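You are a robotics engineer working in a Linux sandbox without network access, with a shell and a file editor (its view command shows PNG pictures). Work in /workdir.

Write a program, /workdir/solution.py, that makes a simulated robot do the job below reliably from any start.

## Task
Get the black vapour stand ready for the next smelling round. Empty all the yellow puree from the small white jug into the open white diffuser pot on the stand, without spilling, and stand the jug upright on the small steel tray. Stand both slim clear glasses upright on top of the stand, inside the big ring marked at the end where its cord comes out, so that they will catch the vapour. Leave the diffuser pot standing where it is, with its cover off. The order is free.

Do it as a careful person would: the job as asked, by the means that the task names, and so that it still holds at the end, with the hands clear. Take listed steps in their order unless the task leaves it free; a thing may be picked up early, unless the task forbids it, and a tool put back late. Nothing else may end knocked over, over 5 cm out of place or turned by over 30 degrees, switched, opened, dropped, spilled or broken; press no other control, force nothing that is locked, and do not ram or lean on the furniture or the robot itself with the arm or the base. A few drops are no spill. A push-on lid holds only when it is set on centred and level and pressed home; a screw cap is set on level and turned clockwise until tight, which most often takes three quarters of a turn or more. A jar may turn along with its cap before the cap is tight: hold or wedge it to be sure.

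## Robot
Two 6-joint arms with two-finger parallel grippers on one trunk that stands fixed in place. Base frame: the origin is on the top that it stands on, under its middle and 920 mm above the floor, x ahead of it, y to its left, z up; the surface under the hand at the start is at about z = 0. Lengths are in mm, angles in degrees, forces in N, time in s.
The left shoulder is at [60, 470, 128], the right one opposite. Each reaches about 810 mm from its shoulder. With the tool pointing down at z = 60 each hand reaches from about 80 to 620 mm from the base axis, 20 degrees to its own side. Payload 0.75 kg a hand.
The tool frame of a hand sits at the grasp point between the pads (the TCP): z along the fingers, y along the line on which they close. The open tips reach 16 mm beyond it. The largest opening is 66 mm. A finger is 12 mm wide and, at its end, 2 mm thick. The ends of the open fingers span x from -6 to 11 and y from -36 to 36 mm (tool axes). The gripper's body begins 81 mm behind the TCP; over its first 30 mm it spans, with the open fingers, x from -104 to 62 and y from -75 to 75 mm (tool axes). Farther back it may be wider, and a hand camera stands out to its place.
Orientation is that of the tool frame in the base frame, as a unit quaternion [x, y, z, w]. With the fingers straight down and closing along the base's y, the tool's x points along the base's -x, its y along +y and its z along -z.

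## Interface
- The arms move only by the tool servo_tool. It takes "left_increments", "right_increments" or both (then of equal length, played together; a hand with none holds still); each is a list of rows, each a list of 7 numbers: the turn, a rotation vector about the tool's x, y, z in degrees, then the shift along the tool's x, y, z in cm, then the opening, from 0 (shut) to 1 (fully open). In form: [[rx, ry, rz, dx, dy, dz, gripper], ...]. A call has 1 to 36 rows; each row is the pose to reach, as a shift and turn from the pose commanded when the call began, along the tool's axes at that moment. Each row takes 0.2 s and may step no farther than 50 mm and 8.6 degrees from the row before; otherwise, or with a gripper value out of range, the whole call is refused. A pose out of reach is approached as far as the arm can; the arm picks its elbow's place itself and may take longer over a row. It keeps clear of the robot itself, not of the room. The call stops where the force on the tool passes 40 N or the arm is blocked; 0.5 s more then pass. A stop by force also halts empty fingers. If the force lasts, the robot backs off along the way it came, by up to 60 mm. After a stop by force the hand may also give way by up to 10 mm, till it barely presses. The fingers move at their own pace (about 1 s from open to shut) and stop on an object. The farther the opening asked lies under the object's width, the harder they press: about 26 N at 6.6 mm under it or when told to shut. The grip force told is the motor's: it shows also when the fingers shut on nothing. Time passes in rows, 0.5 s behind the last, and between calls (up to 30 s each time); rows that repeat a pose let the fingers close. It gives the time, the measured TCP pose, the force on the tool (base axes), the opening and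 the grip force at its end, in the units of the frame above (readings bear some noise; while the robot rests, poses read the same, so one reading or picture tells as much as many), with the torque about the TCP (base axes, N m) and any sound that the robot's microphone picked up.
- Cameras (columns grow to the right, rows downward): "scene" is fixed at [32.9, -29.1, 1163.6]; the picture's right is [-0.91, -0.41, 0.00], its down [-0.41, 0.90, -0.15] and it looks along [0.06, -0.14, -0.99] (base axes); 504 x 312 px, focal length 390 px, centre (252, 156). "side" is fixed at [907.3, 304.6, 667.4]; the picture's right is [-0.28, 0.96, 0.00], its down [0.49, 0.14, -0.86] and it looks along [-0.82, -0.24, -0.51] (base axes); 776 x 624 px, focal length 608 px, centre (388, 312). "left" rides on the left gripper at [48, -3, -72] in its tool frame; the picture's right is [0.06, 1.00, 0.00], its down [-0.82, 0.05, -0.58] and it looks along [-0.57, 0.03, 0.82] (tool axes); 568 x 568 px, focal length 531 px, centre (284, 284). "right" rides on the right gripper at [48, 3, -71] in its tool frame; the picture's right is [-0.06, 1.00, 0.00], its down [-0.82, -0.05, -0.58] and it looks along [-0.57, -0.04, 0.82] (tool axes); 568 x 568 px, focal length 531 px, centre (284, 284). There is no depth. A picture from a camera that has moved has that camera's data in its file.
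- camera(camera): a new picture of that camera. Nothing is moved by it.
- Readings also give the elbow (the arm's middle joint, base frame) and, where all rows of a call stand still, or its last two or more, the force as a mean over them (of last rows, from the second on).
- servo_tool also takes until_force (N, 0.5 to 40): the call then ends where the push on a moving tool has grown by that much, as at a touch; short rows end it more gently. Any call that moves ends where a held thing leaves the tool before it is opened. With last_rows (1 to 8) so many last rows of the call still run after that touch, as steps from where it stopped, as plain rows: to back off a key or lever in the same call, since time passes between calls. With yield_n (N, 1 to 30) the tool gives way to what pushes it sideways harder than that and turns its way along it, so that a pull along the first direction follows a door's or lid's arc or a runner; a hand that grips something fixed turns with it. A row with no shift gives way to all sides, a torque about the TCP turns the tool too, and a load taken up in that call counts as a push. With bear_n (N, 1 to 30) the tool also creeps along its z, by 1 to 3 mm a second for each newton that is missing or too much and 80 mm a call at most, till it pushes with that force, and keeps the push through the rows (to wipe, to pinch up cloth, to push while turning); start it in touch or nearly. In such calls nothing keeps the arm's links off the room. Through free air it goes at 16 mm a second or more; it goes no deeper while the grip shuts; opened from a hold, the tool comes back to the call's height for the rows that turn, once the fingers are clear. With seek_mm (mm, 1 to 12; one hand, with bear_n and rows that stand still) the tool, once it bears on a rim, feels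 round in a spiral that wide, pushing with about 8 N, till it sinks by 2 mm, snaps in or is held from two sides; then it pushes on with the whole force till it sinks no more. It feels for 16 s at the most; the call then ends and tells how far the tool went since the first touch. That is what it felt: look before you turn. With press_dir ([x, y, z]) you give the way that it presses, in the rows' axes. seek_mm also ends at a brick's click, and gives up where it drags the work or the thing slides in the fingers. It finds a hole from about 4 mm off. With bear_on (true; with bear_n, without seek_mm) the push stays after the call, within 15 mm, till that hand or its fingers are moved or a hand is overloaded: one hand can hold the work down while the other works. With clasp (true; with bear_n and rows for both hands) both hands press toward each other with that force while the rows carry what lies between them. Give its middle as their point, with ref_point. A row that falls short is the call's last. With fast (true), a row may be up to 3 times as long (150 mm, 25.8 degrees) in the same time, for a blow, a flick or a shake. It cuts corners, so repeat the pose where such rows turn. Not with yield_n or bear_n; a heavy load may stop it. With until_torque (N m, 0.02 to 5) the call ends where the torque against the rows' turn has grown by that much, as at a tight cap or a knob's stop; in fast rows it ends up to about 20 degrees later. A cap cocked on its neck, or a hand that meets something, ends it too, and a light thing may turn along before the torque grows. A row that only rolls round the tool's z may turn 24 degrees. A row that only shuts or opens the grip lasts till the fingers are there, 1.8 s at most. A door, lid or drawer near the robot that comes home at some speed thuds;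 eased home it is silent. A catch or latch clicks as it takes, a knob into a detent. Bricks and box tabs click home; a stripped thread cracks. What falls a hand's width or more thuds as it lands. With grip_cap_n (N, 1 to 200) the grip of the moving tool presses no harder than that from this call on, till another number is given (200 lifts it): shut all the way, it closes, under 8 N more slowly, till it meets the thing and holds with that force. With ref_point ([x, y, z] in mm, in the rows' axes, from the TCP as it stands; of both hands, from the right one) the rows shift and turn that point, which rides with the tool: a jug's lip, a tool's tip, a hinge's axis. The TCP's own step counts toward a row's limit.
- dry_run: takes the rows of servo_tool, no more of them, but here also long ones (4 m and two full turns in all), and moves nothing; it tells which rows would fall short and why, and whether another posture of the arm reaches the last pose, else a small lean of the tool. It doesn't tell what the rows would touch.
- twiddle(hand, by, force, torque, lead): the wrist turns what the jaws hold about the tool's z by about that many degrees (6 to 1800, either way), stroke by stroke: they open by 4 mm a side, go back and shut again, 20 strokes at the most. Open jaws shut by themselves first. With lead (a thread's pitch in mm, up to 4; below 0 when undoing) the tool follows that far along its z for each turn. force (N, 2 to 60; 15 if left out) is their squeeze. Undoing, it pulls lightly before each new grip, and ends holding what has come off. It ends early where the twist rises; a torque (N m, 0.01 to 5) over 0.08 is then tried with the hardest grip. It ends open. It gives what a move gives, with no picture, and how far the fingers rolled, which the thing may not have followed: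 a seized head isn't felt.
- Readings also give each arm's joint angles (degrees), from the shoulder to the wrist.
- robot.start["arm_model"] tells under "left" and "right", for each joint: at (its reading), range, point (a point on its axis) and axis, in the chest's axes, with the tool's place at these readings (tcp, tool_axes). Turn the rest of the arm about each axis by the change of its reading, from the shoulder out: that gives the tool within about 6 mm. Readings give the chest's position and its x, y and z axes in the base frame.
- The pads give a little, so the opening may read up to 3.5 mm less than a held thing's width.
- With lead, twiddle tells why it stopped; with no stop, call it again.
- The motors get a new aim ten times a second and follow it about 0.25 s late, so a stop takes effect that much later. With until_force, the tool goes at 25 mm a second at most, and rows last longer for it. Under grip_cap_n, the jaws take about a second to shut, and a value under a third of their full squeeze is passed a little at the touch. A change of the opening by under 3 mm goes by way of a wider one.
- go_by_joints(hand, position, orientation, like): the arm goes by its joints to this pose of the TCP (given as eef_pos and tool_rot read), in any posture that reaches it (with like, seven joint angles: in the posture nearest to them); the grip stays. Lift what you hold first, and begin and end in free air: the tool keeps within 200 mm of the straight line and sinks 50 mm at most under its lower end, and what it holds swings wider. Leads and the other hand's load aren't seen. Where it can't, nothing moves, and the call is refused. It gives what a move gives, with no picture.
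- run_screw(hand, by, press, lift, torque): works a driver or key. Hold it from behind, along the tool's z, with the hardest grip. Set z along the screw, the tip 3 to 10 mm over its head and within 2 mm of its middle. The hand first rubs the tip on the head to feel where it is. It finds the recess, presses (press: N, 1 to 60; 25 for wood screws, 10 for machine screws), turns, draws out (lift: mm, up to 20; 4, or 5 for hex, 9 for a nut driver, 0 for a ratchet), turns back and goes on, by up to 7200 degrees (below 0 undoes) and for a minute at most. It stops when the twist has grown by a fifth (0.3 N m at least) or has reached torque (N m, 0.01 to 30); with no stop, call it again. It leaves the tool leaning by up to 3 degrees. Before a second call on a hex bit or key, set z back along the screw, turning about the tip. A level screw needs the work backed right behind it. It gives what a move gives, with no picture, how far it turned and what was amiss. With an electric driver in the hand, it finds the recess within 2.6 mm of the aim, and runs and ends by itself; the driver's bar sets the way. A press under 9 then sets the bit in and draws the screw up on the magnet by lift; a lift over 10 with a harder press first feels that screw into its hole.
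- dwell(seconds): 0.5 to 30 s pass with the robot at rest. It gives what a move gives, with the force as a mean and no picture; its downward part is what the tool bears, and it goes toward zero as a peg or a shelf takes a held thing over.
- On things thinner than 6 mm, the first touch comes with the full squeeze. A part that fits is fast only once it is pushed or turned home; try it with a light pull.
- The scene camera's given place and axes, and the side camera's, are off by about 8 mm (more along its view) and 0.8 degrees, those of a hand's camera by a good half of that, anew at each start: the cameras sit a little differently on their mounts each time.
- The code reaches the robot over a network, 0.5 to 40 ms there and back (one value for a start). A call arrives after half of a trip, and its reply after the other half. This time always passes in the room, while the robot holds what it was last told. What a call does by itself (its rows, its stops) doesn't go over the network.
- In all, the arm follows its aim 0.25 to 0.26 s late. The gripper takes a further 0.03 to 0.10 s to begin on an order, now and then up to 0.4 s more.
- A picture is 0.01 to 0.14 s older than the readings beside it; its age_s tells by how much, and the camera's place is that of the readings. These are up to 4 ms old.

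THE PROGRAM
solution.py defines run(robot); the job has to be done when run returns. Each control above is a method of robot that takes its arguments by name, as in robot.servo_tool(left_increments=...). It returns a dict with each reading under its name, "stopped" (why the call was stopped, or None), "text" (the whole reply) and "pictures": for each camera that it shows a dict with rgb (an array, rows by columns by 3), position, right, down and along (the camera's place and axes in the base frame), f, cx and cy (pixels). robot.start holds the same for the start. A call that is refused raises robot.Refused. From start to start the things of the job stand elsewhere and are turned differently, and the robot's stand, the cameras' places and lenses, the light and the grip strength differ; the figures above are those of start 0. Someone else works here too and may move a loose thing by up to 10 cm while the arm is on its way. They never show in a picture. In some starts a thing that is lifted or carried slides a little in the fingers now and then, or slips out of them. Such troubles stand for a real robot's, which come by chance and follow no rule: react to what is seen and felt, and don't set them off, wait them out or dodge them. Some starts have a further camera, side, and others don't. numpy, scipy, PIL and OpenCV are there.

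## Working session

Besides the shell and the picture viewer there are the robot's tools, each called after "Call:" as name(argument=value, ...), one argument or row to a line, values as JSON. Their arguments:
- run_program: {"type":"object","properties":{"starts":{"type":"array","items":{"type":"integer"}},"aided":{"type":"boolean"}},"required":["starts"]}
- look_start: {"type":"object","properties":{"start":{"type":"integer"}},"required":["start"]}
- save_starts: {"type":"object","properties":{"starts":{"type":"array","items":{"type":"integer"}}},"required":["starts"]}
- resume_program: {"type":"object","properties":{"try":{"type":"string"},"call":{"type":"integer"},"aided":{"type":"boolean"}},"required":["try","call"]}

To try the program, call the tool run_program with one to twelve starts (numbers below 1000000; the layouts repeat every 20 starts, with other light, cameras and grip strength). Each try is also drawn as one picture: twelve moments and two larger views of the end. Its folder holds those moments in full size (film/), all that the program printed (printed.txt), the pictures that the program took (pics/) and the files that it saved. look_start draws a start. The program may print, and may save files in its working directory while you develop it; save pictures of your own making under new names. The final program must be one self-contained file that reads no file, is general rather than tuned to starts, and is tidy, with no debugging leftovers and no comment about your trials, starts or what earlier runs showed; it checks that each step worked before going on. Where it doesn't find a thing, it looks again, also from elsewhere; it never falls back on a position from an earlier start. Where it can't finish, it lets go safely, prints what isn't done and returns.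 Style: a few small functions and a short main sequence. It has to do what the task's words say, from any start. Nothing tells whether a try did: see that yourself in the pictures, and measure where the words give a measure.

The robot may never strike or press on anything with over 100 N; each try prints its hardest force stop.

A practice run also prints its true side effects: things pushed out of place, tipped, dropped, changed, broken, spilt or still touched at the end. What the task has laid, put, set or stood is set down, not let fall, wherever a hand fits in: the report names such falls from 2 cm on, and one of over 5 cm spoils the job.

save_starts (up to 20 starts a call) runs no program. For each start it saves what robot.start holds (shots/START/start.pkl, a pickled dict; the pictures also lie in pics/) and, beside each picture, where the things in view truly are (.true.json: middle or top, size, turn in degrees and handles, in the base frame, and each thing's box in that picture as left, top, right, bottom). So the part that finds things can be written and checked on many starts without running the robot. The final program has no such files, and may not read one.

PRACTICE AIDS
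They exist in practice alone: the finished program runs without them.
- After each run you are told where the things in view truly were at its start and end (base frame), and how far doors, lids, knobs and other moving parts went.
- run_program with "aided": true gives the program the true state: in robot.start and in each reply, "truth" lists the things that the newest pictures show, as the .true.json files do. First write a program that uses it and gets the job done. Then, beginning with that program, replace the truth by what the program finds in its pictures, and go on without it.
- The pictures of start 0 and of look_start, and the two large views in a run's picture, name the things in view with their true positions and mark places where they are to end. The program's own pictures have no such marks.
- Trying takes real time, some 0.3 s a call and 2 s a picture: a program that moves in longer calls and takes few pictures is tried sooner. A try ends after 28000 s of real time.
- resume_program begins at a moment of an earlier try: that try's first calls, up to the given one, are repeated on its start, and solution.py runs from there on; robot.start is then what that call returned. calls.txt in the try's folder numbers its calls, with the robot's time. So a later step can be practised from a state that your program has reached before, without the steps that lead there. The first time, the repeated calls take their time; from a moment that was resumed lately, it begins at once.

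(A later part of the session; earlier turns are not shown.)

```bash
cd /workdir && ls && wc -l p*.py && cat build.sh && ls runs | tail -12
```

```text
C.pkl
V.pkl
__pycache__
base.pkl
brief.sh
build.sh
cal5.py
cal6.py
calib.py
close.pkl
dbg.py
dev.py
emul.py
emul2.py
emul3.py
endv.py
fake.py
ff.pkl
fing2.py
full.pkl
g212.npy
g212b.npy
gather.py
glance.pkl
glance_res.pkl
gset.py
guard.npy
heldglass.pkl
hfit.py
inhand.py
ji.txt
jt.py
lay.py
lg.sh
ly.txt
lying_res.pkl
mkres.py
mkres2.py
mont.py
mot.py
moved.py
obs.pkl
old
ov.py
p1_geometry.py
p2_room.py
p3_vision.py
p4_arm.py
p5_job.py
pics
plan.py
prof.py
rebuild.py
runs
shots
sol.py
solution.py
start0
sub.py
t1.py
t10.py
t11.py
t12.py
t13.py
t14.py
t15.py
t16.py
t2.py
t20.py
t21.py
t22.py
t23.py
t24.py
t25.py
t26.py
t27.py
t28.py
t29.py
t3.py
t30.py
t31.py
t32.py
t33.py
t34.py
t35.py
t36.py
t37.py
t38.py
t39.py
t4.py
t40.py
t41.py
t42.py
t43.py
t44.py
t45.py
t46.py
t47.py
t48.py
t49.py
t5.py
t50.py
t6.py
t7.py
t8.py
t9.py
v
vis.py
wide.py
x1.py
x2.py
x3.py
  115 p1_geometry.py
  111 p2_room.py
  310 p3_vision.py
  191 p4_arm.py
  634 p5_job.py
  107 plan.py
    9 prof.py
 1477 total
#!/bin/bash
cd /workdir
cat p1_geometry.py p2_room.py p3_vision.py p4_arm.py p5_job.py > sol.py
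if [ "$1" = final ]; then cp sol.py solution.py; else cat sol.py dbg.py > solution.py; fi
if [ "$1" = noside ]; then cat >> solution.py <<'EOT'
_run2 = run
def run(robot):
    robot.start['pictures'].pop('side', None); _run2(robot)
EOT
fi
if [ -n "$2" ]; then cat $2 >> solution.py; fi
python3 -m py_compile solution.py && wc -l sol.py
052_start307
052_start312
052_start315
052_start319
053_start400
053_start401
053_start402
053_start403
053_start404
053_start405
053_start406
053_start408
```

```bash
cd /workdir && cat p1_geometry.py p2*.py
```

```text
"""Empty the jug into the diffuser pot, stand it on the tray, and stand both glasses in the ring at the cord's end.

Poses are 4 x 4 matrices in the base frame, in mm and degrees; a thing's frame has its origin under its middle.
"""
from itertools import product

import cv2
import numpy as np
from numpy.linalg import inv, norm
from scipy.sparse.csgraph import dijkstra
from scipy.spatial.transform import Rotation


class Trouble(Exception):
    """A step did not go as it should."""


# ---------------------------------------------------------------- poses and kinematics

SHOULDER = {'right': np.array([60., -470, 128]), 'left': np.array([60., 470, 128])}
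MIRROR = {'right': 1, 'left': -1}
UPPER_ARM, FOREARM, HAND = np.array([60., 0, 300]), 300., 199.8
LOWEST, HIGHEST = np.array([-175., -104, 19, -175, -105, -175]), np.array([175., 70, 178, 175, 126, 175])
PARKED = np.array([0., -19, 91, 0, 109, 0])


def shift(x=0., y=0., z=0.):
    x, y, z = np.broadcast_arrays(x, y, z)
    pose = np.tile(np.eye(4), x.shape + (1, 1))
    pose[..., :3, 3] = np.stack([x, y, z], -1)
    return pose


def turn(axis, degrees):
    angle, (i, j) = np.radians(degrees), {'x': (1, 2), 'y': (2, 0), 'z': (0, 1)}[axis]
    pose = np.tile(np.eye(4), np.shape(angle) + (1, 1))
    pose[..., i, i] = pose[..., j, j] = np.cos(angle)
    pose[..., j, i], pose[..., i, j] = np.sin(angle), -np.sin(angle)
    return pose


def nudge(x):
    """The pose for a shift and a rotation vector."""
    pose = shift(*np.moveaxis(x[..., :3], -1, 0))
    pose[..., :3, :3] = Rotation.from_rotvec(x[..., 3:].reshape(-1, 3), True).as_matrix().reshape(x.shape[:-1] + (3, 3))
    return pose


def difference(a, b):
    """The nudge that leads from pose a to pose b, in the axes of a."""
    step = inv(a) @ b
    return np.concatenate([step[..., :3, 3], Rotation.from_matrix(step[..., :3, :3]).as_rotvec(True)], -1)


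def line(a, b, mm=12.):
    step = difference(a, b)
    count = int(max(norm(step[:3]) / mm, norm(step[3:]) / 5)) + 1
    return a @ nudge(np.outer(np.arange(1, count + 1) / count, step))


def aim(azimuth, pitch):
    """The tool pointing toward azimuth and down by pitch, its fingers closing level."""
    return turn('z', azimuth) @ turn('y', 90. + pitch)


def apply(pose, points):
    return points @ np.swapaxes(pose[..., :3, :3], -1, -2) + pose[..., None, :3, 3]


def apart(a, b):
    return norm(a[..., :3, 3] - b[..., :3, 3], axis=-1)


def heading(pose):
    return np.degrees(np.arctan2(pose[1, 0], pose[0, 0]))


def grid(*axes):
    return np.stack(np.meshgrid(*axes, indexing='ij'), -1).reshape(-1, len(axes)).astype(float)


def around(pose, reach, step):
    """Points in a level disc about the pose."""
    steps = np.arange(-(reach // step), reach // step + 1) * step
    points = grid(steps, steps, [0])
    return points[norm(points, axis=1) <= reach] + pose[:3, 3]


def links(hand, q):
    """The poses of the forearm and the tool."""
    q = np.moveaxis(q, -1, 0)
    waist, twist, roll = (turn('z', MIRROR[hand] * q[k]) for k in (0, 3, 5))
    forearm = shift(*SHOULDER[hand]) @ waist @ turn('y', q[1]) @ shift(*UPPER_ARM) @ turn('y', q[2])
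    return forearm, forearm @ shift(z=FOREARM) @ twist @ turn('y', q[4]) @ roll @ shift(z=HAND)


def forward(hand, q):
    return links(hand, q)[1]


def inverse(hand, tool, bend):
    """Joint angles for the tool pose, with the wrist bent to the side `bend`; nan where out of reach."""
    wrist = tool[..., :3, 3] - HAND * tool[..., :3, 2] - SHOULDER[hand]
    upper, far, kink = norm(UPPER_ARM), norm(wrist, axis=-1), np.arctan2(UPPER_ARM[0], UPPER_ARM[2])
    with np.errstate(invalid='ignore'):
        elbow = np.arccos((far ** 2 - upper ** 2 - FOREARM ** 2) / (2 * upper * FOREARM)) + kink
        lean = np.arccos((far ** 2 + upper ** 2 - FOREARM ** 2) / (2 * upper * far))
    shoulder, waist = np.arccos(wrist[..., 2] / far) - lean - kink, np.arctan2(wrist[..., 1], wrist[..., 0])
    rest = turn('y', -np.degrees(shoulder + elbow)) @ turn('z', -np.degrees(waist)) @ tool
    twist = np.arctan2(bend * rest[..., 1, 2], bend * rest[..., 0, 2])
    roll = np.arctan2(bend * rest[..., 2, 1], -bend * rest[..., 2, 0])
    wrist_bend, mirror = bend * np.arccos(rest[..., 2, 2].clip(-1, 1)), MIRROR[hand]
    return np.degrees(np.stack([mirror * waist, shoulder, elbow, mirror * twist, wrist_bend, mirror * roll], -1))


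# ---------------------------------------------------------------- free space

PLATE, TRAY_FLOOR, POT_RIM, RING = 75., 4., 153., shift(107., 0., 75.)
CLUTTER = 115.  # nothing that stands on the table is taller

# Upright rounded boxes in a thing's frame: x, y, half length, half width, rounding, height.
SOLIDS = {
    'robot': [(0, 0, 0, 0, 52, 48), (0, 0, 0, 0, 36, 110)] + [solid for y in (-470, 470) for solid in (
        (60, y, 0, 0, 68, 150), (60, y, 0, 0, 108, 22), (-70, y, 55, 40, 0, 65))],
    'stand': [(0, 0, 216, 110, 0, PLATE), (0, -112, 110, 0, 12, 45)] + [
        (x, y, 0, 0, 8, 88) for x in (-204, 12, 204) for y in (-99, 99)] + [
        (0, 1235, 2000, 1000, 0, CLUTTER), (-1450, 0, 1000, 2000, 0, CLUTTER), (1610, 0, 1000, 2000, 0, CLUTTER),
        (-200, 200, 30, 20, 50, CLUTTER)],
    'pot': [(0, 0, 0, 0, 37, 78), (0, 0, 0, 0, 42, 9)],
    'tray': [(0, 0, 58, 53, 12, 14)],
    'jug': [(0, 0, 0, 0, 39, 100), (-55, 0, 15, 0, 7, 94)],
    'glass': [(0, 0, 0, 0, 20, 98)],
}
POLE = [((0, 0, 90), (-150, 0, 570), 21), ((-110, -40, 670), (-110, 40, 670), 75)]
FEET = [((89, y, 21), (-116, y, -4), 117) for y in (-470, 470)]  # the robot keeps its hands this far off the arms' feet
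# Balls that fill a carried thing: x, y, z, radius.
BALLS = {'jug': np.array([(0, 0, 37, 39), (0, 0, 72, 33), (28, 0, 88, 13), (-52, 0, 55, 28)], float),
         'glass': np.array([(0, 0, 20, 20), (0, 0, 48, 19), (0, 0, 80, 18)], float)}


def kind_of(name):
    return name.split()[-1]


def hand_balls(gap):
    balls = [(-80, 0, -108, 33), (-45, 0, -115, 20), (48, 0, -77, 16), (0, 0, -130, 36), (0, 0, -165, 38), (0, 0, -200, 38)]
    for side in (-1, 1):
        balls += [(3, side * (gap / 2 + 2), 9, 8), (2, side * (gap / 2 + 5), -10, 13)]
        for x in (-1, 1):
            balls += [(10 * x, side * (gap / 2 + 10), -33, 14), (14 * x, side * (gap / 2 + 13), -58, 17),
                      (12 * x, side * 60, -92, 25), (12 * x, side * 20, -92, 25)]
    return np.array(balls, float)


def to_rod(points, a, b, radius):
    a, ab = np.asarray(a, float)[..., None, :], np.subtract(b, a)[..., None, :]
    along = (((points - a) * ab).sum(-1) / (ab * ab).sum(-1)).clip(0, 1)
    return norm(points - a - along[..., None] * ab, axis=-1) - radius


def to_things(points, things, rods=POLE):
    """The distance of points from the given things and rods."""
    distance = np.min([to_rod(points, *rod) for rod in rods], 0)
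    for name, pose in things.items():
        x, y, z = np.moveaxis(apply(inv(pose), points), -1, 0)
        for x0, y0, length, width, rounding, height in SOLIDS[kind_of(name)]:
            dx, dy = np.abs(x - x0) - length, np.abs(y - y0) - width
            side = np.hypot(dx.clip(0), dy.clip(0)) + np.minimum(np.maximum(dx, dy), 0) - rounding
            outside = np.hypot(side.clip(0), np.maximum(z - height, -z - 20).clip(0))
            distance = np.minimum(distance, outside + np.minimum(np.maximum(side, z - height), 0))
    return distance


def clearance(hand, q, things, rods, gap, load, floor=0., sag=0.):
    """The least room, in mm, that the arm and its load's balls have in each posture; a joint's end counts as a wall."""
    slack = 3 * (np.nan_to_num(np.minimum(q - LOWEST, HIGHEST - q).min(-1), nan=-99) - 3)
    usable, bare = slack > 0, hand_balls(gap)
    (forearm, tool), balls = links(hand, q[usable]), np.vstack([bare, load])
    points = np.concatenate([apply(tool, balls[:, :3]), apply(forearm, np.outer(np.arange(5) * 60, (0, 0, 1)))], 1)
    room = np.minimum(to_things(points - (0, 0, sag), things, rods), points[..., 2] - floor) - np.r_[balls[:, 3], [35] * 5]
    front, elbow = np.flatnonzero(balls[:, 2] > -120), forearm[:, :3, 3]
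    own = np.minimum(to_rod(points[:, front], SHOULDER[hand], elbow, 27),
                     to_rod(points[:, front], elbow, elbow + 230 * forearm[:, :3, 2], 17)) - balls[front, 3]
    feet = to_things(points[:, :len(bare)], {}, FEET) - bare[:, 3]
    slack[usable] = np.min([slack[usable], room.min(1), 1.5 * own.min(1), feet.min(1)], 0)
    return slack


def between(a, b, degrees):
    count = int(np.abs(b - a).max() / degrees) + 1
    return a + np.outer(np.arange(1, count + 1) / count, b - a)


def route(hand, start, goal, room, margin, random):
    """Postures that lead from start to goal with room all the way, from a lazily checked road map."""
    ends, mix = np.array([start, goal]), random.random((600, 1))
    near_ends = room(ends) - 2

    def free(q):
        return room(q) > np.minimum(margin, (near_ends + np.abs(q[:, None] - ends).max(2)).min(1))

    if free(between(start, goal, 2)).all():
        return ends
    tools = forward(hand, ends)
    level = turn('z', random.normal(0, 50, 600)) @ tools[random.integers(2, size=600)]
    level[:, :3, 3] = tools[0, :3, 3] + mix * (tools[1] - tools[0])[:3, 3] + random.normal((0, 0, 80), 110, (600, 3))
    nodes = random.permutation(np.vstack([inverse(hand, level, 1), inverse(hand, level, -1),
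                                          start + mix * (goal - start) + random.normal(0, 25, (600, 6))]))
    nodes = np.vstack([ends, nodes[free(nodes) & (np.abs(nodes[:, 4]) > 12)][:160]])
    cost, checked = norm((nodes[:, None] - nodes) * (2, 2, 2, 1, 1, .6), axis=2) ** 1.3, set()
    for _ in range(500):
        before, path = dijkstra(cost, indices=1, return_predecessors=True)[1], [0]
        while path[-1] > 1 or path == [0]:
            path.append(before[path[-1]])
        if path[-1] < 0:
            break
        for a, b in set(zip(path, path[1:])) - checked:
            if free(between(nodes[a], nodes[b], 2)).all():
                checked.add((a, b))
            else:
                cost[a, b] = cost[b, a] = 0
        if checked.issuperset(zip(path, path[1:])):
            return nodes[path]
    raise Trouble(f'no free way for the {hand} arm')
```

```bash
cd /workdir && cat p2_room.py >/dev/null; cat p3_vision.py
```

```text
# ---------------------------------------------------------------- finding things in pictures

def circle(radius, z, x=0., y=0.):
    angles = np.linspace(-np.pi, np.pi, 49)
    return np.stack([x + radius * np.cos(angles), y + radius * np.sin(angles), z + 0 * angles], -1)


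def sides(length, width, z, corner=0):
    """The straight sides of a rectangle with cut corners."""
    halves = [(length, corner - width, z), (length, width - corner, z)], [(length - corner, width, z), (corner - length, width, z)]
    return [np.multiply(side, (s, s, 1)) for side in halves for s in (1, -1)]


def stroke(sort, width, weight, corners, parts=1):
    """A curve that shows on a thing, as points followed by a second point a little way on from each.

    It is a 'bright', 'dark' or either ('line') line of that width, a 'rim' round something darker, an 'edge', a 'step'
    from dark to light, or a patch of a tint. Corners with a fourth number show that far aside, as seen by the camera.
    """
    at = np.linspace(0, len(corners) - 1, (len(corners) - 1) * parts + 1)
    points = np.stack([np.interp(at, np.arange(len(corners)), c) for c in np.transpose(corners)], -1)
    middles, along = (points[1:] + points[:-1]) / 2, np.diff(points, axis=0)
    return sort, width, weight, np.float32([middles, middles + along / norm(along, axis=1, keepdims=True)])


def outline(sort, width, weight, axis, radii, parts):
    """Both sides of a round thing."""
    return [stroke(sort, width, weight / 2, np.c_[axis, side * np.broadcast_to(radii, len(axis))], parts) for side in (-1, 1)]


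def upright(*heights):
    return np.outer(heights, (0, 0, 1))


JUG_RIM = np.interp(np.abs(np.linspace(-180, 180, 49)), (0, 10, 20, 30, 45, 90, 180), (37, 35.2, 32, 29.6, 28.8, 29, 30.1))
HANDLE = np.array([(-39.5, 0, 88), (-50, 0, 89.5), (-60.5, 0, 85.6), (-67.9, 0, 78), (-71.3, 0, 68), (-69.8, 0, 58.4),
                   (-64.2, 0, 48.1), (-56.4, 0, 38.8), (-46.5, 0, 31.7)])
BODY, GIRTH = upright(20, 30, 45, 60, 75, 85), (38, 38, 36.3, 33.5, 30, 28.5)
RINGS = [(107, 0, 98.75), (107, 0, 86.1), (-104.15, -4.3, 98.75), (-104.15, -4.3, 86.1),
         (90.7, -30.9, 43.65), (90.7, -30.9, 16.3), (-79.3, -28.3, 43.65), (-79.3, -28.3, 16.3)]
CORD = [(235, 54, 20), (260, 73, 8), (280, 100, 3), (300, 126, 3), (320, 144, 3), (350, 155, 3)]
FINGER = [(12.2, 36.4, 5), (9.1, 34.5, 16)], [(7.7, 32.9, 17), (0, 32.9, 17)], [(-1.4, 33, 16), (-10.2, 34.7, -15)]
LOOKS = {
    'pot': [stroke('bright', 3.2, 1, circle(34.2, 77.2)), stroke('yellow', 0, .3, circle(10, 55)[::8])],
    'jug': [stroke('rim', 3, 1, circle(JUG_RIM, 100)), stroke('bright', 11, .3, HANDLE[:5], 2),
            stroke('white', 0, .1, circle(27, 70)[::4])],
    'handle': outline('edge', 1, 2, HANDLE, 4.3, 3) + [stroke('bright', 9, .5, HANDLE[1:-1], 2)],
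    'top handle': outline('edge', 1, 1, HANDLE[:5], 5.6, 3) + [stroke('rim', 3, .5, circle(JUG_RIM, 100))],
    'held handle': outline('edge', 1, 2, HANDLE[2:], 3.9, 4) + outline('edge', 1, 2, BODY[1:4], GIRTH[1:4], 5),
    'held jug': [stroke('rim', 3, 1, circle(JUG_RIM, 100)), stroke('bright', 11, .3, HANDLE[:4], 2),
                 *outline('edge', 2, .4, BODY, GIRTH, 2)],
    'glass': [stroke('dark', 1.3, 1, circle(16.3, 98)), *outline('edge', 1, .5, upright(95, 20), (16.5, 19.6), 10),
              stroke('edge', 1, .3, circle(19.6, 18))],
    'lying glass': [*outline('edge', 1, .8, upright(97, 18), (16.5, 19.6), 16), stroke('bright', 14, .6, upright(92, 10), 12),
                    *outline('line', 1, .4, upright(17, 1), (19.6, 16.3), 5), stroke('edge', 1.5, .4, circle(16, 0)),
                    stroke('dark', 2.5, .3, circle(15.6, .5))],
    'tray': [stroke('edge', 2, .25, side, 6) for side in sides(62, 57, 4, 10)] + [
        stroke('line', 2, .25, side, 6) for side in sides(69, 64, 14, 14)] + [stroke('white', 0, .4, circle(45, 4)[::4])],
    'stand': [stroke('bright', 1, r / 200, circle(r * 1.002, PLATE, x, y)) for x, y, r in RINGS] + [
        stroke('edge', 2, .2, side, 10) for side in sides(215.5, 109, PLATE)] + [stroke('dark', 6, .5, CORD, 2)],
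    'fingers': [stroke('step', .5, 1, np.multiply(edge, (1, side, 1))[::side], 8) for side in (-1, 1) for edge in FINGER],
}
FAINT = {'pot': .15, 'jug': .12, 'handle': .1, 'glass': .06, 'tray': .15, 'stand': .08, 'fingers': .3}  # contrast that counts half
STEP = {'pot': 5, 'jug': 6, 'glass': 3, 'lying glass': 6, 'tray': 9, 'stand': 8}  # of the search, in mm
TURN = {'pot': 0, 'jug': 15, 'glass': 0, 'lying glass': 6, 'tray': 10, 'stand': 4}  # and in degrees
SLACK = {'glass': .5, 'lying glass': .5}
LAID = shift(z=18.4) @ turn('y', 92.4) @ shift(z=-49.)  # a glass on its side


def contrast(sort, before, here, after):
    if sort in ('step', 'edge'):
        return (after - before).clip(0) if sort == 'step' else np.abs(after - before)
    if sort == 'rim':
        return (here - np.maximum(before, after - .25)).clip(0)
    bright, dark = (here - np.maximum(before, after)).clip(0), (np.minimum(before, after) - here).clip(0)
    return bright * (sort != 'dark') + dark * (sort != 'bright')


class View:
    """One picture, with the pose of its camera."""

    def __init__(self, picture, camera, motors=None):
        self.camera, self.motors, self.rgb = camera, motors, picture['rgb']
        self.pose = self.told = np.vstack([np.transpose([picture[k] for k in ('right', 'down', 'along', 'position')]), (0, 0, 0, 1)])
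        self.f, self.centre = picture['f'], np.float32([picture['cx'] - .5, picture['cy'] - .5])
        rgb = np.float32(self.rgb)
        self.light, self.clear, self.maps = np.log(rgb.mean(2) + 12), np.ones(rgb.shape[:2], np.float32), {}
        self.tints = {'yellow': (4 * (rgb[..., :2].min(2) - rgb[..., 2]) / (rgb.mean(2) + 20) - .4).clip(0, 1),
                      'white': (2 * (self.light - np.median(self.light))).clip(0, 1)}

    def corrected(self, errors):
        """The camera's true pose, given six joint offsets and six errors of its mount."""
        pose = self.told @ nudge(errors[..., 6:])
        if self.motors is None:
            return pose
        return forward(self.camera, self.motors + errors[..., :6]) @ inv(forward(self.camera, self.motors)) @ pose

    def project(self, points):
        return self.f * points[..., :2] / np.maximum(points[..., 2:], 1) + self.centre

    def pixels(self, points):
        return self.project(apply(inv(self.pose), points))

    def ignore(self, outline):
        """Take no evidence from the part of the picture within the outline's points."""
        corners = np.int32(self.pixels(outline))
        cv2.polylines(cv2.fillPoly(self.clear, [corners], 0), [corners], True, 0, 12 if self.camera in SHOULDER else 1)

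    def trace(self, relative, points):
        """Where a stroke's points lie in the picture, and the angles of its normals."""
        at, ahead = (apply(np.float32(relative), p[:, :3]) for p in points)
        if points.shape[2] > 3:
            aside = np.cross(at, ahead)
            aside /= norm(aside, axis=-1, keepdims=True) + 1e-9
            at, ahead = at + aside * points[0, :, 3:], ahead + aside * points[1, :, 3:]
        at, ahead = self.project(at), self.project(ahead)
        return at, np.arctan2(ahead[..., 0] - at[..., 0], at[..., 1] - ahead[..., 1])

    def scale(self, kind, relative):
        """Pixels to the mm on the thing."""
        return self.f / max(60., np.median(apply(relative, LOOKS[kind][0][3][0, :, :3].mean(0, keepdims=True))[..., 2]))

    def blurred(self, width):
        """The spacing of samples across a line that many pixels wide, and the picture blurred to suit."""
        half = 1.5 ** max(1, round(np.log(.75 * width + .7) / np.log(1.5)))
        if half not in self.maps:
            self.maps[half] = cv2.GaussianBlur(self.light, (0, 0), .35 * half)
        return half, self.maps[half]

    def evidence(self, sort, width, faint, slack):
        """For each direction of the normal, a map of how well that sort of curve shows within `slack` pixels."""
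        half, here = self.blurred(width)
        key = sort, half, faint
        if key not in self.maps:
            if sort in self.tints:
                maps = [self.tints[sort]]
            else:
                taps = [cv2.warpAffine(here, np.float32([[1, 0, half * np.cos(a)], [0, 1, half * np.sin(a)]]), here.shape[::-1],
                                       borderMode=cv2.BORDER_REPLICATE) for a in np.arange(16) * np.pi / 8]
                raw = [contrast(sort, taps[k], here, taps[k - 8]) for k in range(16 if sort in ('step', 'rim') else 8)]
                excess = (raw[k] - np.maximum(raw[k - 4], raw[(k + 4) % len(raw)]) for k in range(len(raw)))
                maps = (m / (np.abs(m) + faint) for m in excess)
            self.maps[key] = [cv2.convertScaleAbs(m * self.clear, alpha=127, beta=127) for m in maps]
        if (key, slack) not in self.maps:
            disc = cv2.getStructuringElement(cv2.MORPH_ELLIPSE, (1 if sort in self.tints else 2 * slack + 1,) * 2)
            self.maps[key, slack] = maps = np.stack([cv2.dilate(m, disc) for m in self.maps[key]])
            maps[:, [0, -1]] = maps[:, :, [0, -1]] = 127
        return self.maps[key, slack]

    def score(self, kind, poses, tolerance):
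        """How well the thing shows in each pose: about 0 for chance, 1 at best."""
        relative, total = inv(self.pose) @ poses, 0
        scale = self.scale(kind, relative[::50])
        for sort, width, weight, points in LOOKS[kind]:
            maps = self.evidence(sort, width * scale, FAINT[kind_of(kind)], round(tolerance * scale))
            at, normal = self.trace(relative, points[:, ::3] if tolerance > 3 and points.shape[1] > 40 else points)
            u, v = ((at[..., k] + .5).clip(0, maps.shape[2 - k] - 1).astype(int) for k in (0, 1))
            total = total + weight * maps[np.rint(normal * 8 / np.pi).astype(int) % len(maps), v, u].mean(-1)
        return total / 127 / sum(look[2] for look in LOOKS[kind]) - 1

    def match(self, kind, relative, reach):
        """For each stroke, the lines in the picture on which its points should lie, and their weights."""
        steps = np.arange(-reach, reach + .1, .25)
        for sort, width, _, points in LOOKS[kind]:
            if sort not in self.tints:
                half, picture = self.blurred(width * self.scale(kind, relative))
                at, angle = self.trace(relative, points)
                normal = np.stack([np.cos(angle), np.sin(angle)], -1)
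                clear, *taps = (cv2.remap(layer, np.float32(at[:, None] + normal[:, None] * (steps + d)[:, None]), None,
                                          cv2.INTER_LINEAR, borderValue=np.nan)
                                for layer, d in ((self.clear, 0), (picture, -half), (picture, 0), (picture, half)))
                profile = np.nan_to_num(clear * contrast(sort, *taps))
                peak = (profile * (1 - .5 * (steps / reach) ** 2)).argmax(1)
                top = profile[np.arange(len(at)), peak]
                crest = (profile - .6 * top[:, None]).clip(0) * (np.abs(steps - steps[peak, None]) <= half) + 1e-9
                offset = crest @ steps / crest.sum(1)
                weight = (top / (top + FAINT[kind_of(kind)])) ** 2 * (np.abs(offset) < reach - .3)
                yield points, normal, (at * normal).sum(1) + offset, weight


def fit(sights, relatives, spread, reaches, seen_at=None, start=0.):
    """The parameters, of about the given spread, that lay things onto their pictures.

    Sights are pairs of a view and a kind; relatives gives the things' poses in those cameras for rows of parameters.
    """
    x, probe = start / np.maximum(spread, 1e-9), .05 * np.vstack([0 * spread, np.eye(len(spread))])
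    for reach in reaches:
        poses, seen_at = seen_at or [pose[0] for pose in relatives(x[None] * spread)], None
        matches = [list(view.match(kind, pose, reach)) for (view, kind), pose in zip(sights, poses)]
        sureness = np.hstack([m[3] for found in matches for m in found])
        for _ in range(4):
            errors = np.hstack([(view.trace(pose, points)[0] * normal).sum(-1) - target
                                for (view, _), pose, found in zip(sights, relatives((x + probe) * spread), matches)
                                for points, normal, target, _ in found])
            typical = max(reach / 4, np.median(np.abs(errors[0])[sureness >= min(.1, sureness.max())]))
            slope, weights = (errors[1:] - errors[0]) / .05, sureness / (1 + (errors[0] / typical) ** 2)
            x -= np.linalg.solve((slope * weights) @ slope.T + np.eye(len(x)), (slope * weights) @ errors[0] + x)
    return x * spread


def scores(views, kind, poses, tolerance=0.):
    chunks = np.array_split(poses, len(poses) // 2000 + 1)
    return np.mean([np.concatenate([view.score(kind, chunk, tolerance) for chunk in chunks]) for view in views], 0)


def refine(views, kind, pose, reach, pivot=np.eye(4)):
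    """The score and pose of the best match within `reach`: mm along and degrees about the thing's axes at the pivot."""
    def moved(x):
        return pose @ pivot @ nudge(x) @ inv(pivot)

    counts = np.minimum(np.ceil(np.divide(reach, 1.5)), (8, 8, 8, 6, 6, 4)).astype(int)
    poses = moved(grid(*(np.linspace(-r, r, 2 * n + 1) for r, n in zip(reach, counts))))
    pose = poses[scores(views, kind, poses, max(.8, max(reach[:2]) / 11)).argmax()]
    pixels = max(2., 1.5 * max(view.scale(kind, inv(view.pose) @ pose) for view in views))
    pose = moved(fit([(view, kind) for view in views], lambda x: [inv(view.pose) @ moved(x) for view in views],
                     np.minimum(reach, (5., 5, 10, 5, 5, 5)), (1.5 * pixels, pixels)))
    return scores(views, kind, pose[None], SLACK.get(kind, 0.))[0], pose


def track(sights, pose, spread, pivot):
    """The pose, within about `spread` of the given one, in which a thing best matches all its sights together."""
    def moved(x):
        return pose @ pivot @ nudge(x) @ inv(pivot)

    x, random = np.zeros((1, 6)), np.random.default_rng(0)
    for scatter in (1, .6, .4, .25, .15, .1):
        x = random.choice(x, 2000) + scatter * random.normal(0, spread, (2000, 6))
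        merit = sum(view.score(kind, moved(x), 3 * scatter) for view, kind in sights) - .01 * ((x / spread) ** 2).sum(1)
        x = x[np.argsort(-merit)[:int(60 * scatter)]]
    return moved(x.mean(0))


def track_glass(view, pose, pivot):
    """The pose of a held glass, or None if it does not show."""
    seen = track([(view, 'glass')], pose, np.array([2, 1, 9, .7, 1, .7]), pivot)
    return seen if view.score('glass', seen[None], .5) > .33 else None


def track_jug(fixed, close, pose, pivot):
    """The pose of the held jug, near the given one or swung far about the pivot, or None if it does not show."""
    sights = [(view, 'held jug') for view in fixed] + [(close, 'held handle')]
    swings = pose @ pivot @ nudge(grid([0], [0], [0], *[range(-60, 61, 6)] * 3)) @ inv(pivot)
    near = track(sights, pose, np.array([1.5, 3, 6, 12, 6, 6]), pivot)
    far = track(sights, swings[scores(fixed, 'held jug', swings, 5).argmax()], np.array([4., 4, 5, 6, 6, 6]), pivot)
    near_marks, far_marks = np.transpose([view.score(kind, np.stack([near, far]), .5) for view, kind in sights])
    if far_marks[:-1].max() > .42 and far_marks.sum() > near_marks.sum() + .2:
        return far
    if near_marks[:-1].max() > .45 or near_marks[-1] > .33:
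        return near
    near = track(sights[-1:], pose, np.array([1.5, 3, 6, 8, 6, 6]), pivot)
    return near if close.score('held handle', near[None], .5) > .37 else None


def search(views, kind, spots, count=4, rise=0., yaw=None):
    """The best few (score, pose) of a thing that rests at one of the spots."""
    step, swing, rest = STEP[kind], TURN[kind], LAID if kind == 'lying glass' else np.eye(4)
    yaws = np.arange(0, 180 if kind == 'tray' else 360, swing or 360) if yaw is None else [yaw]
    rough = np.array([scores(views, kind, shift(*spots.T) @ turn('z', yaw) @ rest, .6 * step) for yaw in yaws])
    promise, found = rough.max(0), []
    for _ in range(count):
        k = promise.argmax()
        promise[norm(spots - spots[k], axis=1) < 4 * step] = -1
        pose = shift(*spots[k]) @ turn('z', yaws[rough[:, k].argmax()]) @ rest
        found.append(refine(views, kind, pose, (step, step, rise, 0, 0, swing), inv(rest)))
    return sorted(found, key=lambda match: -match[0])


def calibrate(views, marks, things):
    """The poses of the things and each camera's errors, from views of the fingers, the stand and each view's marks."""
    cameras = sorted({view.camera for view in views})
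    hand_spread, fixed_spread = [2, 2, 2, 4, 4, 4, 3, 3, 6, .3, .3, .3], [0] * 6 + [6, 6, 12, .6, .6, .6]
    spread = np.concatenate([[20, 20, 0, 0, 0, 5]] * len(things) + [hand_spread if c in SHOULDER else fixed_spread for c in cameras])
    sights, seen_at = [], []

    def unpack(x):
        moves, errors = np.split(x[..., :6 * len(things)], len(things), -1), np.split(x[..., 6 * len(things):], len(cameras), -1)
        return {name: things[name] @ nudge(move) for name, move in zip(things, moves)}, dict(zip(cameras, errors))

    def relatives(x):
        poses, errors = unpack(x)
        return [inv(view.told @ nudge(errors[view.camera][..., 6:])) @ forward(view.camera, view.motors) if kind == 'fingers'
                else inv(view.corrected(errors[view.camera])) @ poses[kind] for view, kind in sights]

    def note(view, kind, least, score, pose):
        if score > least:
            sights.append((view, kind))
            seen_at.append(inv(view.pose) @ pose)

    for view, names in zip(views, marks):
        view.pose, heights = view.told, (0,) if view.motors is None else (-30, -15, 0, 15, 30)
        for name in names:
            spots = np.vstack([around(shift(z=z) @ things[name], 100, STEP[name]) for z in heights])
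            note(view, name, .36, *search([view], name, spots, 3, max(heights) / 3, heading(things[name]))[0])
        if view.motors is not None:
            note(view, 'fingers', .4, *refine([view], 'fingers', forward(view.camera, view.motors), (12, 12, 14, 0, 0, 0)))
        view.maps.clear()
    marked, x = [sight for sight in sights if sight[1] != 'fingers'], fit(sights, relatives, spread, (6, 4), seen_at)
    (poses, errors), seen_at = unpack(x), relatives(x)
    for view in views:
        view.pose = view.corrected(errors[view.camera])
        note(view, 'stand', .12, *refine([view], 'stand', poses['stand'], (20, 20, 0, 0, 0, 3)))
        view.maps.clear()
    poses, errors = unpack(fit(sights, relatives, spread, (8, 6, 4, 2), seen_at, x))
    for view in views:
        view.pose = view.corrected(errors[view.camera])
    agreeing = [view.camera for view, kind in marked if view.score(kind, poses[kind][None], 1.5) > .35]
    if len(agreeing) < len(marked) - 1 or min(map(agreeing.count, SHOULDER)) < 3:
        raise Trouble('the pictures of the pot and the jug do not agree')
    return poses, errors
```

```bash
cd /workdir && cat p4_arm.py; cat dbg.py; cat emul3.py
```

```text
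# ---------------------------------------------------------------- moving the arms

STRETCHED = 30.  # the elbow's angle at which the soft arm is of no more use for fine work


class Cell:
    """The robot, and what is known of the things about it."""

    def __init__(self, robot):
        self.robot, self.reading, self.random = robot, robot.start, np.random.default_rng(0)
        self.fixed = [camera for camera in ('scene', 'side') if camera in robot.start['pictures']]
        self.errors = {camera: np.zeros(12) for camera in (*self.fixed, *SHOULDER)}
        self.things, self.margin, self.overview = {'robot': np.eye(4)}, 50, None
        self.handled, self.fallen = set(), set()  # things that a hand has come near, and those that left it by falling
        self.arms = [Arm(self, hand) for hand in SHOULDER]

    def call(self, control, **arguments):
        try:
            self.reading = getattr(self.robot, control)(**arguments)
        except self.robot.Refused as refusal:
            raise Trouble(f'{control} was refused: {refusal}') from None
        return self.reading['stopped']

    def view(self, camera, motors=None):
        view = View(self.robot.camera(camera=camera)['pictures'][camera], camera, motors)
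        view.pose = view.corrected(self.errors[camera])
        return view

    def without(self, *names):
        return {name: pose for name, pose in self.things.items() if name not in names}


class Arm:
    """One arm. Its poses and joint angles are true ones: the joint offsets are taken off when it is commanded."""

    def __init__(self, cell, hand):
        self.cell, self.hand = cell, hand
        self.opening, self.held, self.errand = 1., None, None
        self.hold, self.grip, self.unsure = None, None, False  # the tool in its load's frame: as taken, and as last seen
        self.command, self.bias, self.shunned = self.told(), np.zeros(6), []

    def read(self, what):
        return self.cell.reading[f'{self.hand}_{what}']

    def motors(self):
        return np.delete(self.read('joint angles'), 2)

    def offsets(self):
        return self.cell.errors[self.hand][:6]

    def joints(self):
        return self.motors() + self.offsets()

    def told(self):
        return nudge(np.r_[self.read('eef_pos'), Rotation.from_quat(self.read('tool_rot')).as_rotvec(True)])

    def pose(self):
        return forward(self.hand, self.joints()) @ inv(forward(self.hand, self.motors())) @ self.told()

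    def view(self):
        view = self.cell.view(self.hand, self.motors())
        finger = np.vstack([(36, 46, -50), *FINGER, (-24.4, 37.4, -65), (0, 90, -65)]) + (0, self.read('grip_width') / 2 - 33, 0)
        for side in (-1, 1):
            view.ignore(apply(self.pose(), finger * (1, side, 1)))
        return view

    def other(self):
        return next(arm for arm in self.cell.arms if arm is not self)

    def room(self, q, gap=66., load=None, grip=None, without=(), other=PARKED, **margins):
        """The clearance in postures q, carrying the thing `load` by `grip`, with the other arm in posture `other`."""
        balls = BALLS[kind_of(load)] if load else np.empty((0, 4))
        if load:
            balls = np.c_[apply(inv(grip), balls[:, :3]), balls[:, 3]]
        forearm, tool = links(self.other().hand, other)
        wrist, palm = apply(tool, np.array([(0, 0, -HAND), (0, 0, -80)]))
        rods = POLE + [(SHOULDER[self.other().hand], forearm[:3, 3], 50), (forearm[:3, 3], wrist, 45), (wrist, palm, 110)]
        return clearance(self.hand, q, self.cell.without(load, *without), rods, gap, balls, **margins)

    def postures(self, paths, **room):
        """Joint angles along tool paths for both bends of the wrist, and the least room on each path."""
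        q = np.stack([inverse(self.hand, paths, bend) for bend in (1, -1)])
        jerk = np.abs(np.diff(q, axis=-2)).max((-1, -2), initial=0)
        steady = (jerk < 45) & (np.abs(q[..., 4]).min(-1) > 14) & ((q > LOWEST) & (q < HIGHEST)).all((-1, -2))
        for posture in self.shunned:
            steady &= np.abs(q - posture).max(-1).min(-1) > 10
        least = np.full(steady.shape, -99.)
        least[steady] = np.minimum(self.room(q[steady], **room), q[steady][..., 2] - STRETCHED).min(-1)
        return q, least

    def way_to(self, goal):
        """Postures that lead to the goal, with the load tilted no more than it must be."""
        def tilt(q):
            return np.degrees(np.arccos((forward(self.hand, q) @ inv(self.grip))[..., 2, 2].clip(-1, 1))) if self.held else 0

        def room(q):
            free = self.room(q, 66 * self.opening, self.held, self.grip, other=self.other().joints(), floor=CLUTTER, sag=16)
            return np.where(tilt(q) > max(30, tilt(start) + 15, tilt(goal) + 15), -99, free)

        start = self.joints()
        return route(self.hand, start, goal, room, self.cell.margin, self.cell.random)

    def travel(self, goal):
        """Go to a posture above everything that stands on the table, the other arm having made way."""
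        if np.abs(goal - PARKED).max() > 0 and np.abs(self.other().joints() - PARKED).max() > 12:
            self.other().travel(PARKED)
        self.go_along(self.way_to(goal))

    def go_along(self, path):
        for q in np.vstack([between(a, b, 40) for a, b in zip(path, path[1:])]):
            if abs(q[4]) > 6:
                self.swing(q - self.offsets())

    def swing(self, motors):
        """Turn the joints straight to these readings; by rows where the robot will not do it in one."""
        tool, self.bias = forward(self.hand, motors), np.zeros(6)
        try:
            stopped = self.cell.call('go_by_joints', hand=self.hand, position=tool[:3, 3].tolist(), like=np.insert(motors, 2, 0).tolist(),
                                     orientation=Rotation.from_matrix(tool[:3, :3]).as_quat().tolist())
        except Trouble:
            self.rows(np.vstack([line(self.command, self.told()), forward(self.hand, between(self.motors(), motors, 2))]))
        else:
            self.command = tool
            self.watch(stopped)
        if np.abs(self.motors() - motors).max() > 25:
            raise Trouble(f'the {self.hand} arm has not come to its posture')

    def balk(self, reason):
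        """Give up the move, and keep later ones away from this posture."""
        self.shunned.append(self.joints())
        raise Trouble(f'the {self.hand} hand {reason}')

    def watch(self, stopped):
        if stopped:
            self.command, self.bias = self.told(), np.zeros(6)
            self.balk(f'was stopped: {stopped}')

    def rows(self, commands, **options):
        for start in range(0, len(commands), 36):
            steps = difference(self.command, commands[start:start + 36])
            rows = np.c_[steps[:, 3:], steps[:, :3] / 10, np.full(len(steps), self.opening)]
            stopped = self.cell.call('servo_tool', **{f'{self.hand}_increments': rows.tolist()}, **options)
            self.command = commands[start:start + 36][-1]
            self.watch(stopped)

    def commands(self, poses):
        """What to command so that the soft arm gets to these poses."""
        commands = forward(self.hand, inverse(self.hand, poses, np.sign(self.joints()[4])) - self.offsets())
        if np.isnan(commands).any():
            raise Trouble(f'a place is out of the {self.hand} arm\'s reach')
        commands[..., :3, 3] += self.bias[:3]
        commands[..., :3, :3] = nudge(self.bias)[:3, :3] @ commands[..., :3, :3]
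        return commands

    def follow(self, poses):
        commands = self.commands(poses)
        self.rows(np.vstack([line(self.command, commands[0]), commands[1:]]))

    def slide(self, pose, mm=15.):
        self.rows(line(self.command, self.commands(pose), mm))

    def error(self, pose):
        """The shift and the turn, in base axes, from the tool to the pose."""
        return difference(self.pose(), pose).reshape(2, 3) @ self.pose()[:3, :3].T

    def settle(self, pose, within, rounds=5):
        """Lean the command against sag and friction till the tool is at the pose."""
        for _ in range(rounds):
            error = self.error(pose)
            if norm(error, axis=1).max() < within:
                return
            if error[0, 2] < -3 and self.read('wrist_force')[2] > 17:
                self.balk('has met something')
            self.bias = self.bias + .7 * error.ravel().clip(-15, 15)
            self.slide(pose)
        if norm(self.error(pose)[0]) > within + 6:
            self.balk('does not get to its place')

    def brace(self):
        """Raise the command till the hand begins to rise, so that it does not sink when it is drawn back."""
        start = self.told()[2, 3]
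        for _ in range(10):
            if self.told()[2, 3] < start + 1.5:
                self.rows(shift(z=4.) @ self.command[None])
        self.bias[2] = self.command[2, 3] - self.told()[2, 3]

    def jaws(self, opening):
        self.opening = opening
        self.rows(np.stack([self.command] * 3))




# ================= development tracing (not part of the final program)
import time as _time, pickle as _pickle, functools as _ft, traceback as _tb, os as _os
np.set_printoptions(precision=1, suppress=True, linewidth=220)
_S = {'cell': None, 'views': [], 'depth': 0, 't0': _time.time(), 'truth': {}, 'n': 0}
def _say(*a): print('%5.0f %4.0f #%d' % (_S['cell'].reading['time'] if _S['cell'] else 0, _time.time() - _S['t0'], _S['n']), ' ' * _S['depth'], *a)
def _p(T): return '(%.1f %.1f %.1f y%.0f t%.1f)' % (*T[:3, 3], np.degrees(np.arctan2(T[1, 0], T[0, 0])), np.degrees(np.arccos(min(1, T[2, 2]))))
def _f(a):
    if isinstance(a, np.ndarray): return _p(a) if a.shape == (4, 4) else str(a) if a.size <= 12 else 'arr%d' % len(a)
    if isinstance(a, Arm): return a.hand
    if isinstance(a, View): return '%s@%d' % (a.camera, a.number)
    if isinstance(a, (list, tuple)): return '[' + ' '.join(_f(x) for x in a[:3]) + ']'
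    if isinstance(a, (float, np.floating)): return '%.2f' % a
    if isinstance(a, dict): return ' '.join('%s=%s' % (k, _f(v)) for k, v in a.items())
    return '' if isinstance(a, Cell) else str(a)
def _trace(owner, name, enter=False, after=None, quiet_inside=False):
    get = (lambda: owner[name]) if isinstance(owner, dict) else (lambda: getattr(owner, name))
    try: f = get()
    except (KeyError, AttributeError): return
    @_ft.wraps(f)
    def g(*a, **k):
        if _S.get('quiet'): return f(*a, **k)
        if enter: _say('>', name, *map(_f, a))
        _S['depth'] += enter; _S['quiet'] = quiet_inside
        try: r = f(*a, **k)
        except Trouble as e:
            if enter: _say('!', name, e)
            raise
        finally: _S['depth'] -= enter; _S['quiet'] = False
        if after: _say(name, after(r, *a))
        elif not enter: _say(name, *map(_f, a), '->', _f(r))
        return r
    owner.__setitem__(name, g) if isinstance(owner, dict) else setattr(owner, name, g)
_G = globals()
_trace(_G, 'glance', True, after=lambda r, *a: r)
for _n in 'take_bearings find seek grasp lift set_down let_go turn_jug take_jug pour serve_jug serve_glass put sight move_glass'.split(): _trace(_G, _n, True)
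_trace(_G, 'search', quiet_inside=True); _trace(_G, 'refine'); _trace(_G, 'calibrate', quiet_inside=True, after=lambda r, *a: _f(r[0]) + ' ' + _f(r[1]))
_trace(Arm, 'go_along', after=lambda r, a, q: 'travel %s %d %s at %s' % (a.hand, len(q), q[-1], a.pose()[:3, 3]))
_trace(Arm, 'settle', after=lambda r, a, p, *x: 'err %s bias %s' % (difference(a.pose(), p), a.bias))
_trace(Arm, 'jaws', after=lambda r, a, o: 'w %s f %s' % (a.read('grip_width'), a.read('grasp_force')))
_trace(Arm, 'slide', after=lambda r, a, p, *x: 'to %s err %s F %s w %s' % (p[:3, 3], a.pose()[:3, 3] - p[:3, 3], a.read('wrist_force'), a.read('grip_width')))
_trace(_G, 'is_full', after=lambda r, *a: str(r))
_trace(_G, 'feel', after=lambda r, a: 'grip %s thing %s' % (difference(np.eye(4), a.grip)[:3], _p(a.pose() @ inv(a.grip))))
def _truth(r):
    for t in r.get('truth') or []:
        if t['name'] in ('milk jug', 'aroma glass', 'mist diffuser', 'catch tray'):
            key = (t['name'], tuple(t.get('centre', t.get('top'))), t.get('yaw'), t.get('tilt'))
            if key not in _S['truth']:
                _S['truth'][key] = 1; _say('   TRUTH', *key)
                for a in _S['cell'].arms:
                    if a.held == 'jug' and t['name'] == 'milk jug': _say('   INHAND', apply(inv(a.pose()), np.array([t['handles'][0], t['centre']])).ravel(), 'told', apply(inv(a.told()), np.array(t['handles']))[0], 'w', a.read('grip_width'))
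_init, _call, _view = Cell.__init__, Cell.call, Cell.view
def _i(self, robot):
    _init(self, robot); _S['cell'] = self
    camera = robot.camera
    class R:
        def __getattr__(s, n): return getattr(robot, n)
        def camera(s, **k): r = camera(**k); _S['n'] += 1; _truth(r); _S['last'] = r.get('truth'); return r
    self.robot = R()
def _c(self, control, **k):
    try: r = _call(self, control, **k); _S['n'] += 1
    except Trouble as e: _say('TEXT', e, k.get('like'), [a.motors() for a in self.arms]); raise
    if r: _say('STOPPED', r, '|', self.reading['left_wrist_force'], self.reading['right_wrist_force'])
    for l in self.reading['text'].split('\n'):
        if any(w in l.lower() for w in ('sound', 'hear', 'thud', 'short')): _say('TEXT', l[:200])
    return r
def _v(self, camera, motors=None):
    v = _view(self, camera, motors); v.number = len(_S['views'])
    _S['views'].append(dict(camera=camera, motors=motors, told=v.told, pose=v.pose, f=v.f, centre=v.centre, jpg=cv2.imencode('.png', v.rgb[..., ::-1])[1], things=dict(self.things), truth=_S.get('last'), width=self.reading.get(camera + '_grip_width'),
                            held=[(a.held, a.grip, a.pose()) for a in self.arms if a.held]))
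    return v
Cell.__init__, Cell.call, Cell.view = _i, _c, _v
_run = run
def run(robot):
    try: _run(robot)
    except Exception: print(_tb.format_exc()[-900:])
    _say('END', _f(_S['cell'].things)); print('=' * 2600)
    _pickle.dump(dict(views=_S['views'], errors=_S['cell'].errors, things=_S['cell'].things), open('log.pkl', 'wb'))

# ---- practice only: glasses alone; each is let fall once, and more pictures of it are taken
_EM = {'done': set(), 'rng': None, 'extra': 3}
GOALS = GOALS[1:]
def _rng(cell):
    _EM['rng'] = _EM['rng'] or np.random.default_rng(int(abs(cell.things['pot'][0, 3] * 1000))); return _EM['rng']
def _drop(arm):
    rng = _rng(arm.cell); name = arm.held; _EM['done'].add(name); a = rng.uniform(0, 6.28); t = rng.uniform(3, 14)
    arm.slide(arm.pose() @ nudge(np.array([0, 0, 0, t * np.cos(a), t * np.sin(a), 0])))
    _say('DROP', name, _p(arm.pose() @ inv(arm.grip)), 'tilt', t)
    arm.jaws(.62); arm.cell.call('dwell', seconds=1); arm.jaws(0); _EM['look'] = True
_lift0, _along0, _find0 = lift, Arm.go_along, find
def lift(arm):
    if arm.held == 'first glass' and arm.held not in _EM['done']:
        arm.slide(shift(z=_rng(arm.cell).uniform(60, 160)) @ arm.pose()); _drop(arm); check_hold(arm)
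    _lift0(arm)
def _along(arm, path):
    if arm.held == 'second glass' and arm.held not in _EM['done']:
        q = np.vstack([between(a, b, 2) for a, b in zip(path, path[1:])]); pot = arm.cell.things['pot']
        ok = [k for k in range(len(q)) if norm((forward(arm.hand, q[k]) @ inv(arm.grip))[:2, 3] - pot[:2, 3]) > 65]
        _along0(arm, np.array([path[0], q[ok[min(len(ok) - 1, int(len(ok) * _rng(arm.cell).uniform(.2, 1.3)))]]])); _drop(arm); check_hold(arm)
    _along0(arm, path)
Arm.go_along = _along
def find(cell, name):
    if _EM.pop('look', False):
        eyes, at = [], cell.things[name][:3, 3] * (1, 1, 0) + (0, 0, 40); keep = cell.things.pop(name)
        for _ in range(_EM['extra']):
            view = look_at(cell, at, eyes); eyes.append(view.pose)
            for t in _S.get('last') or []:
                if t['name'] == 'aroma glass' and t['tilt'] > 45: at = np.array(t['centre']) + _rng(cell).normal(0, (25, 25, 0))
        cell.things[name] = keep
    return _find0(cell, name)
```

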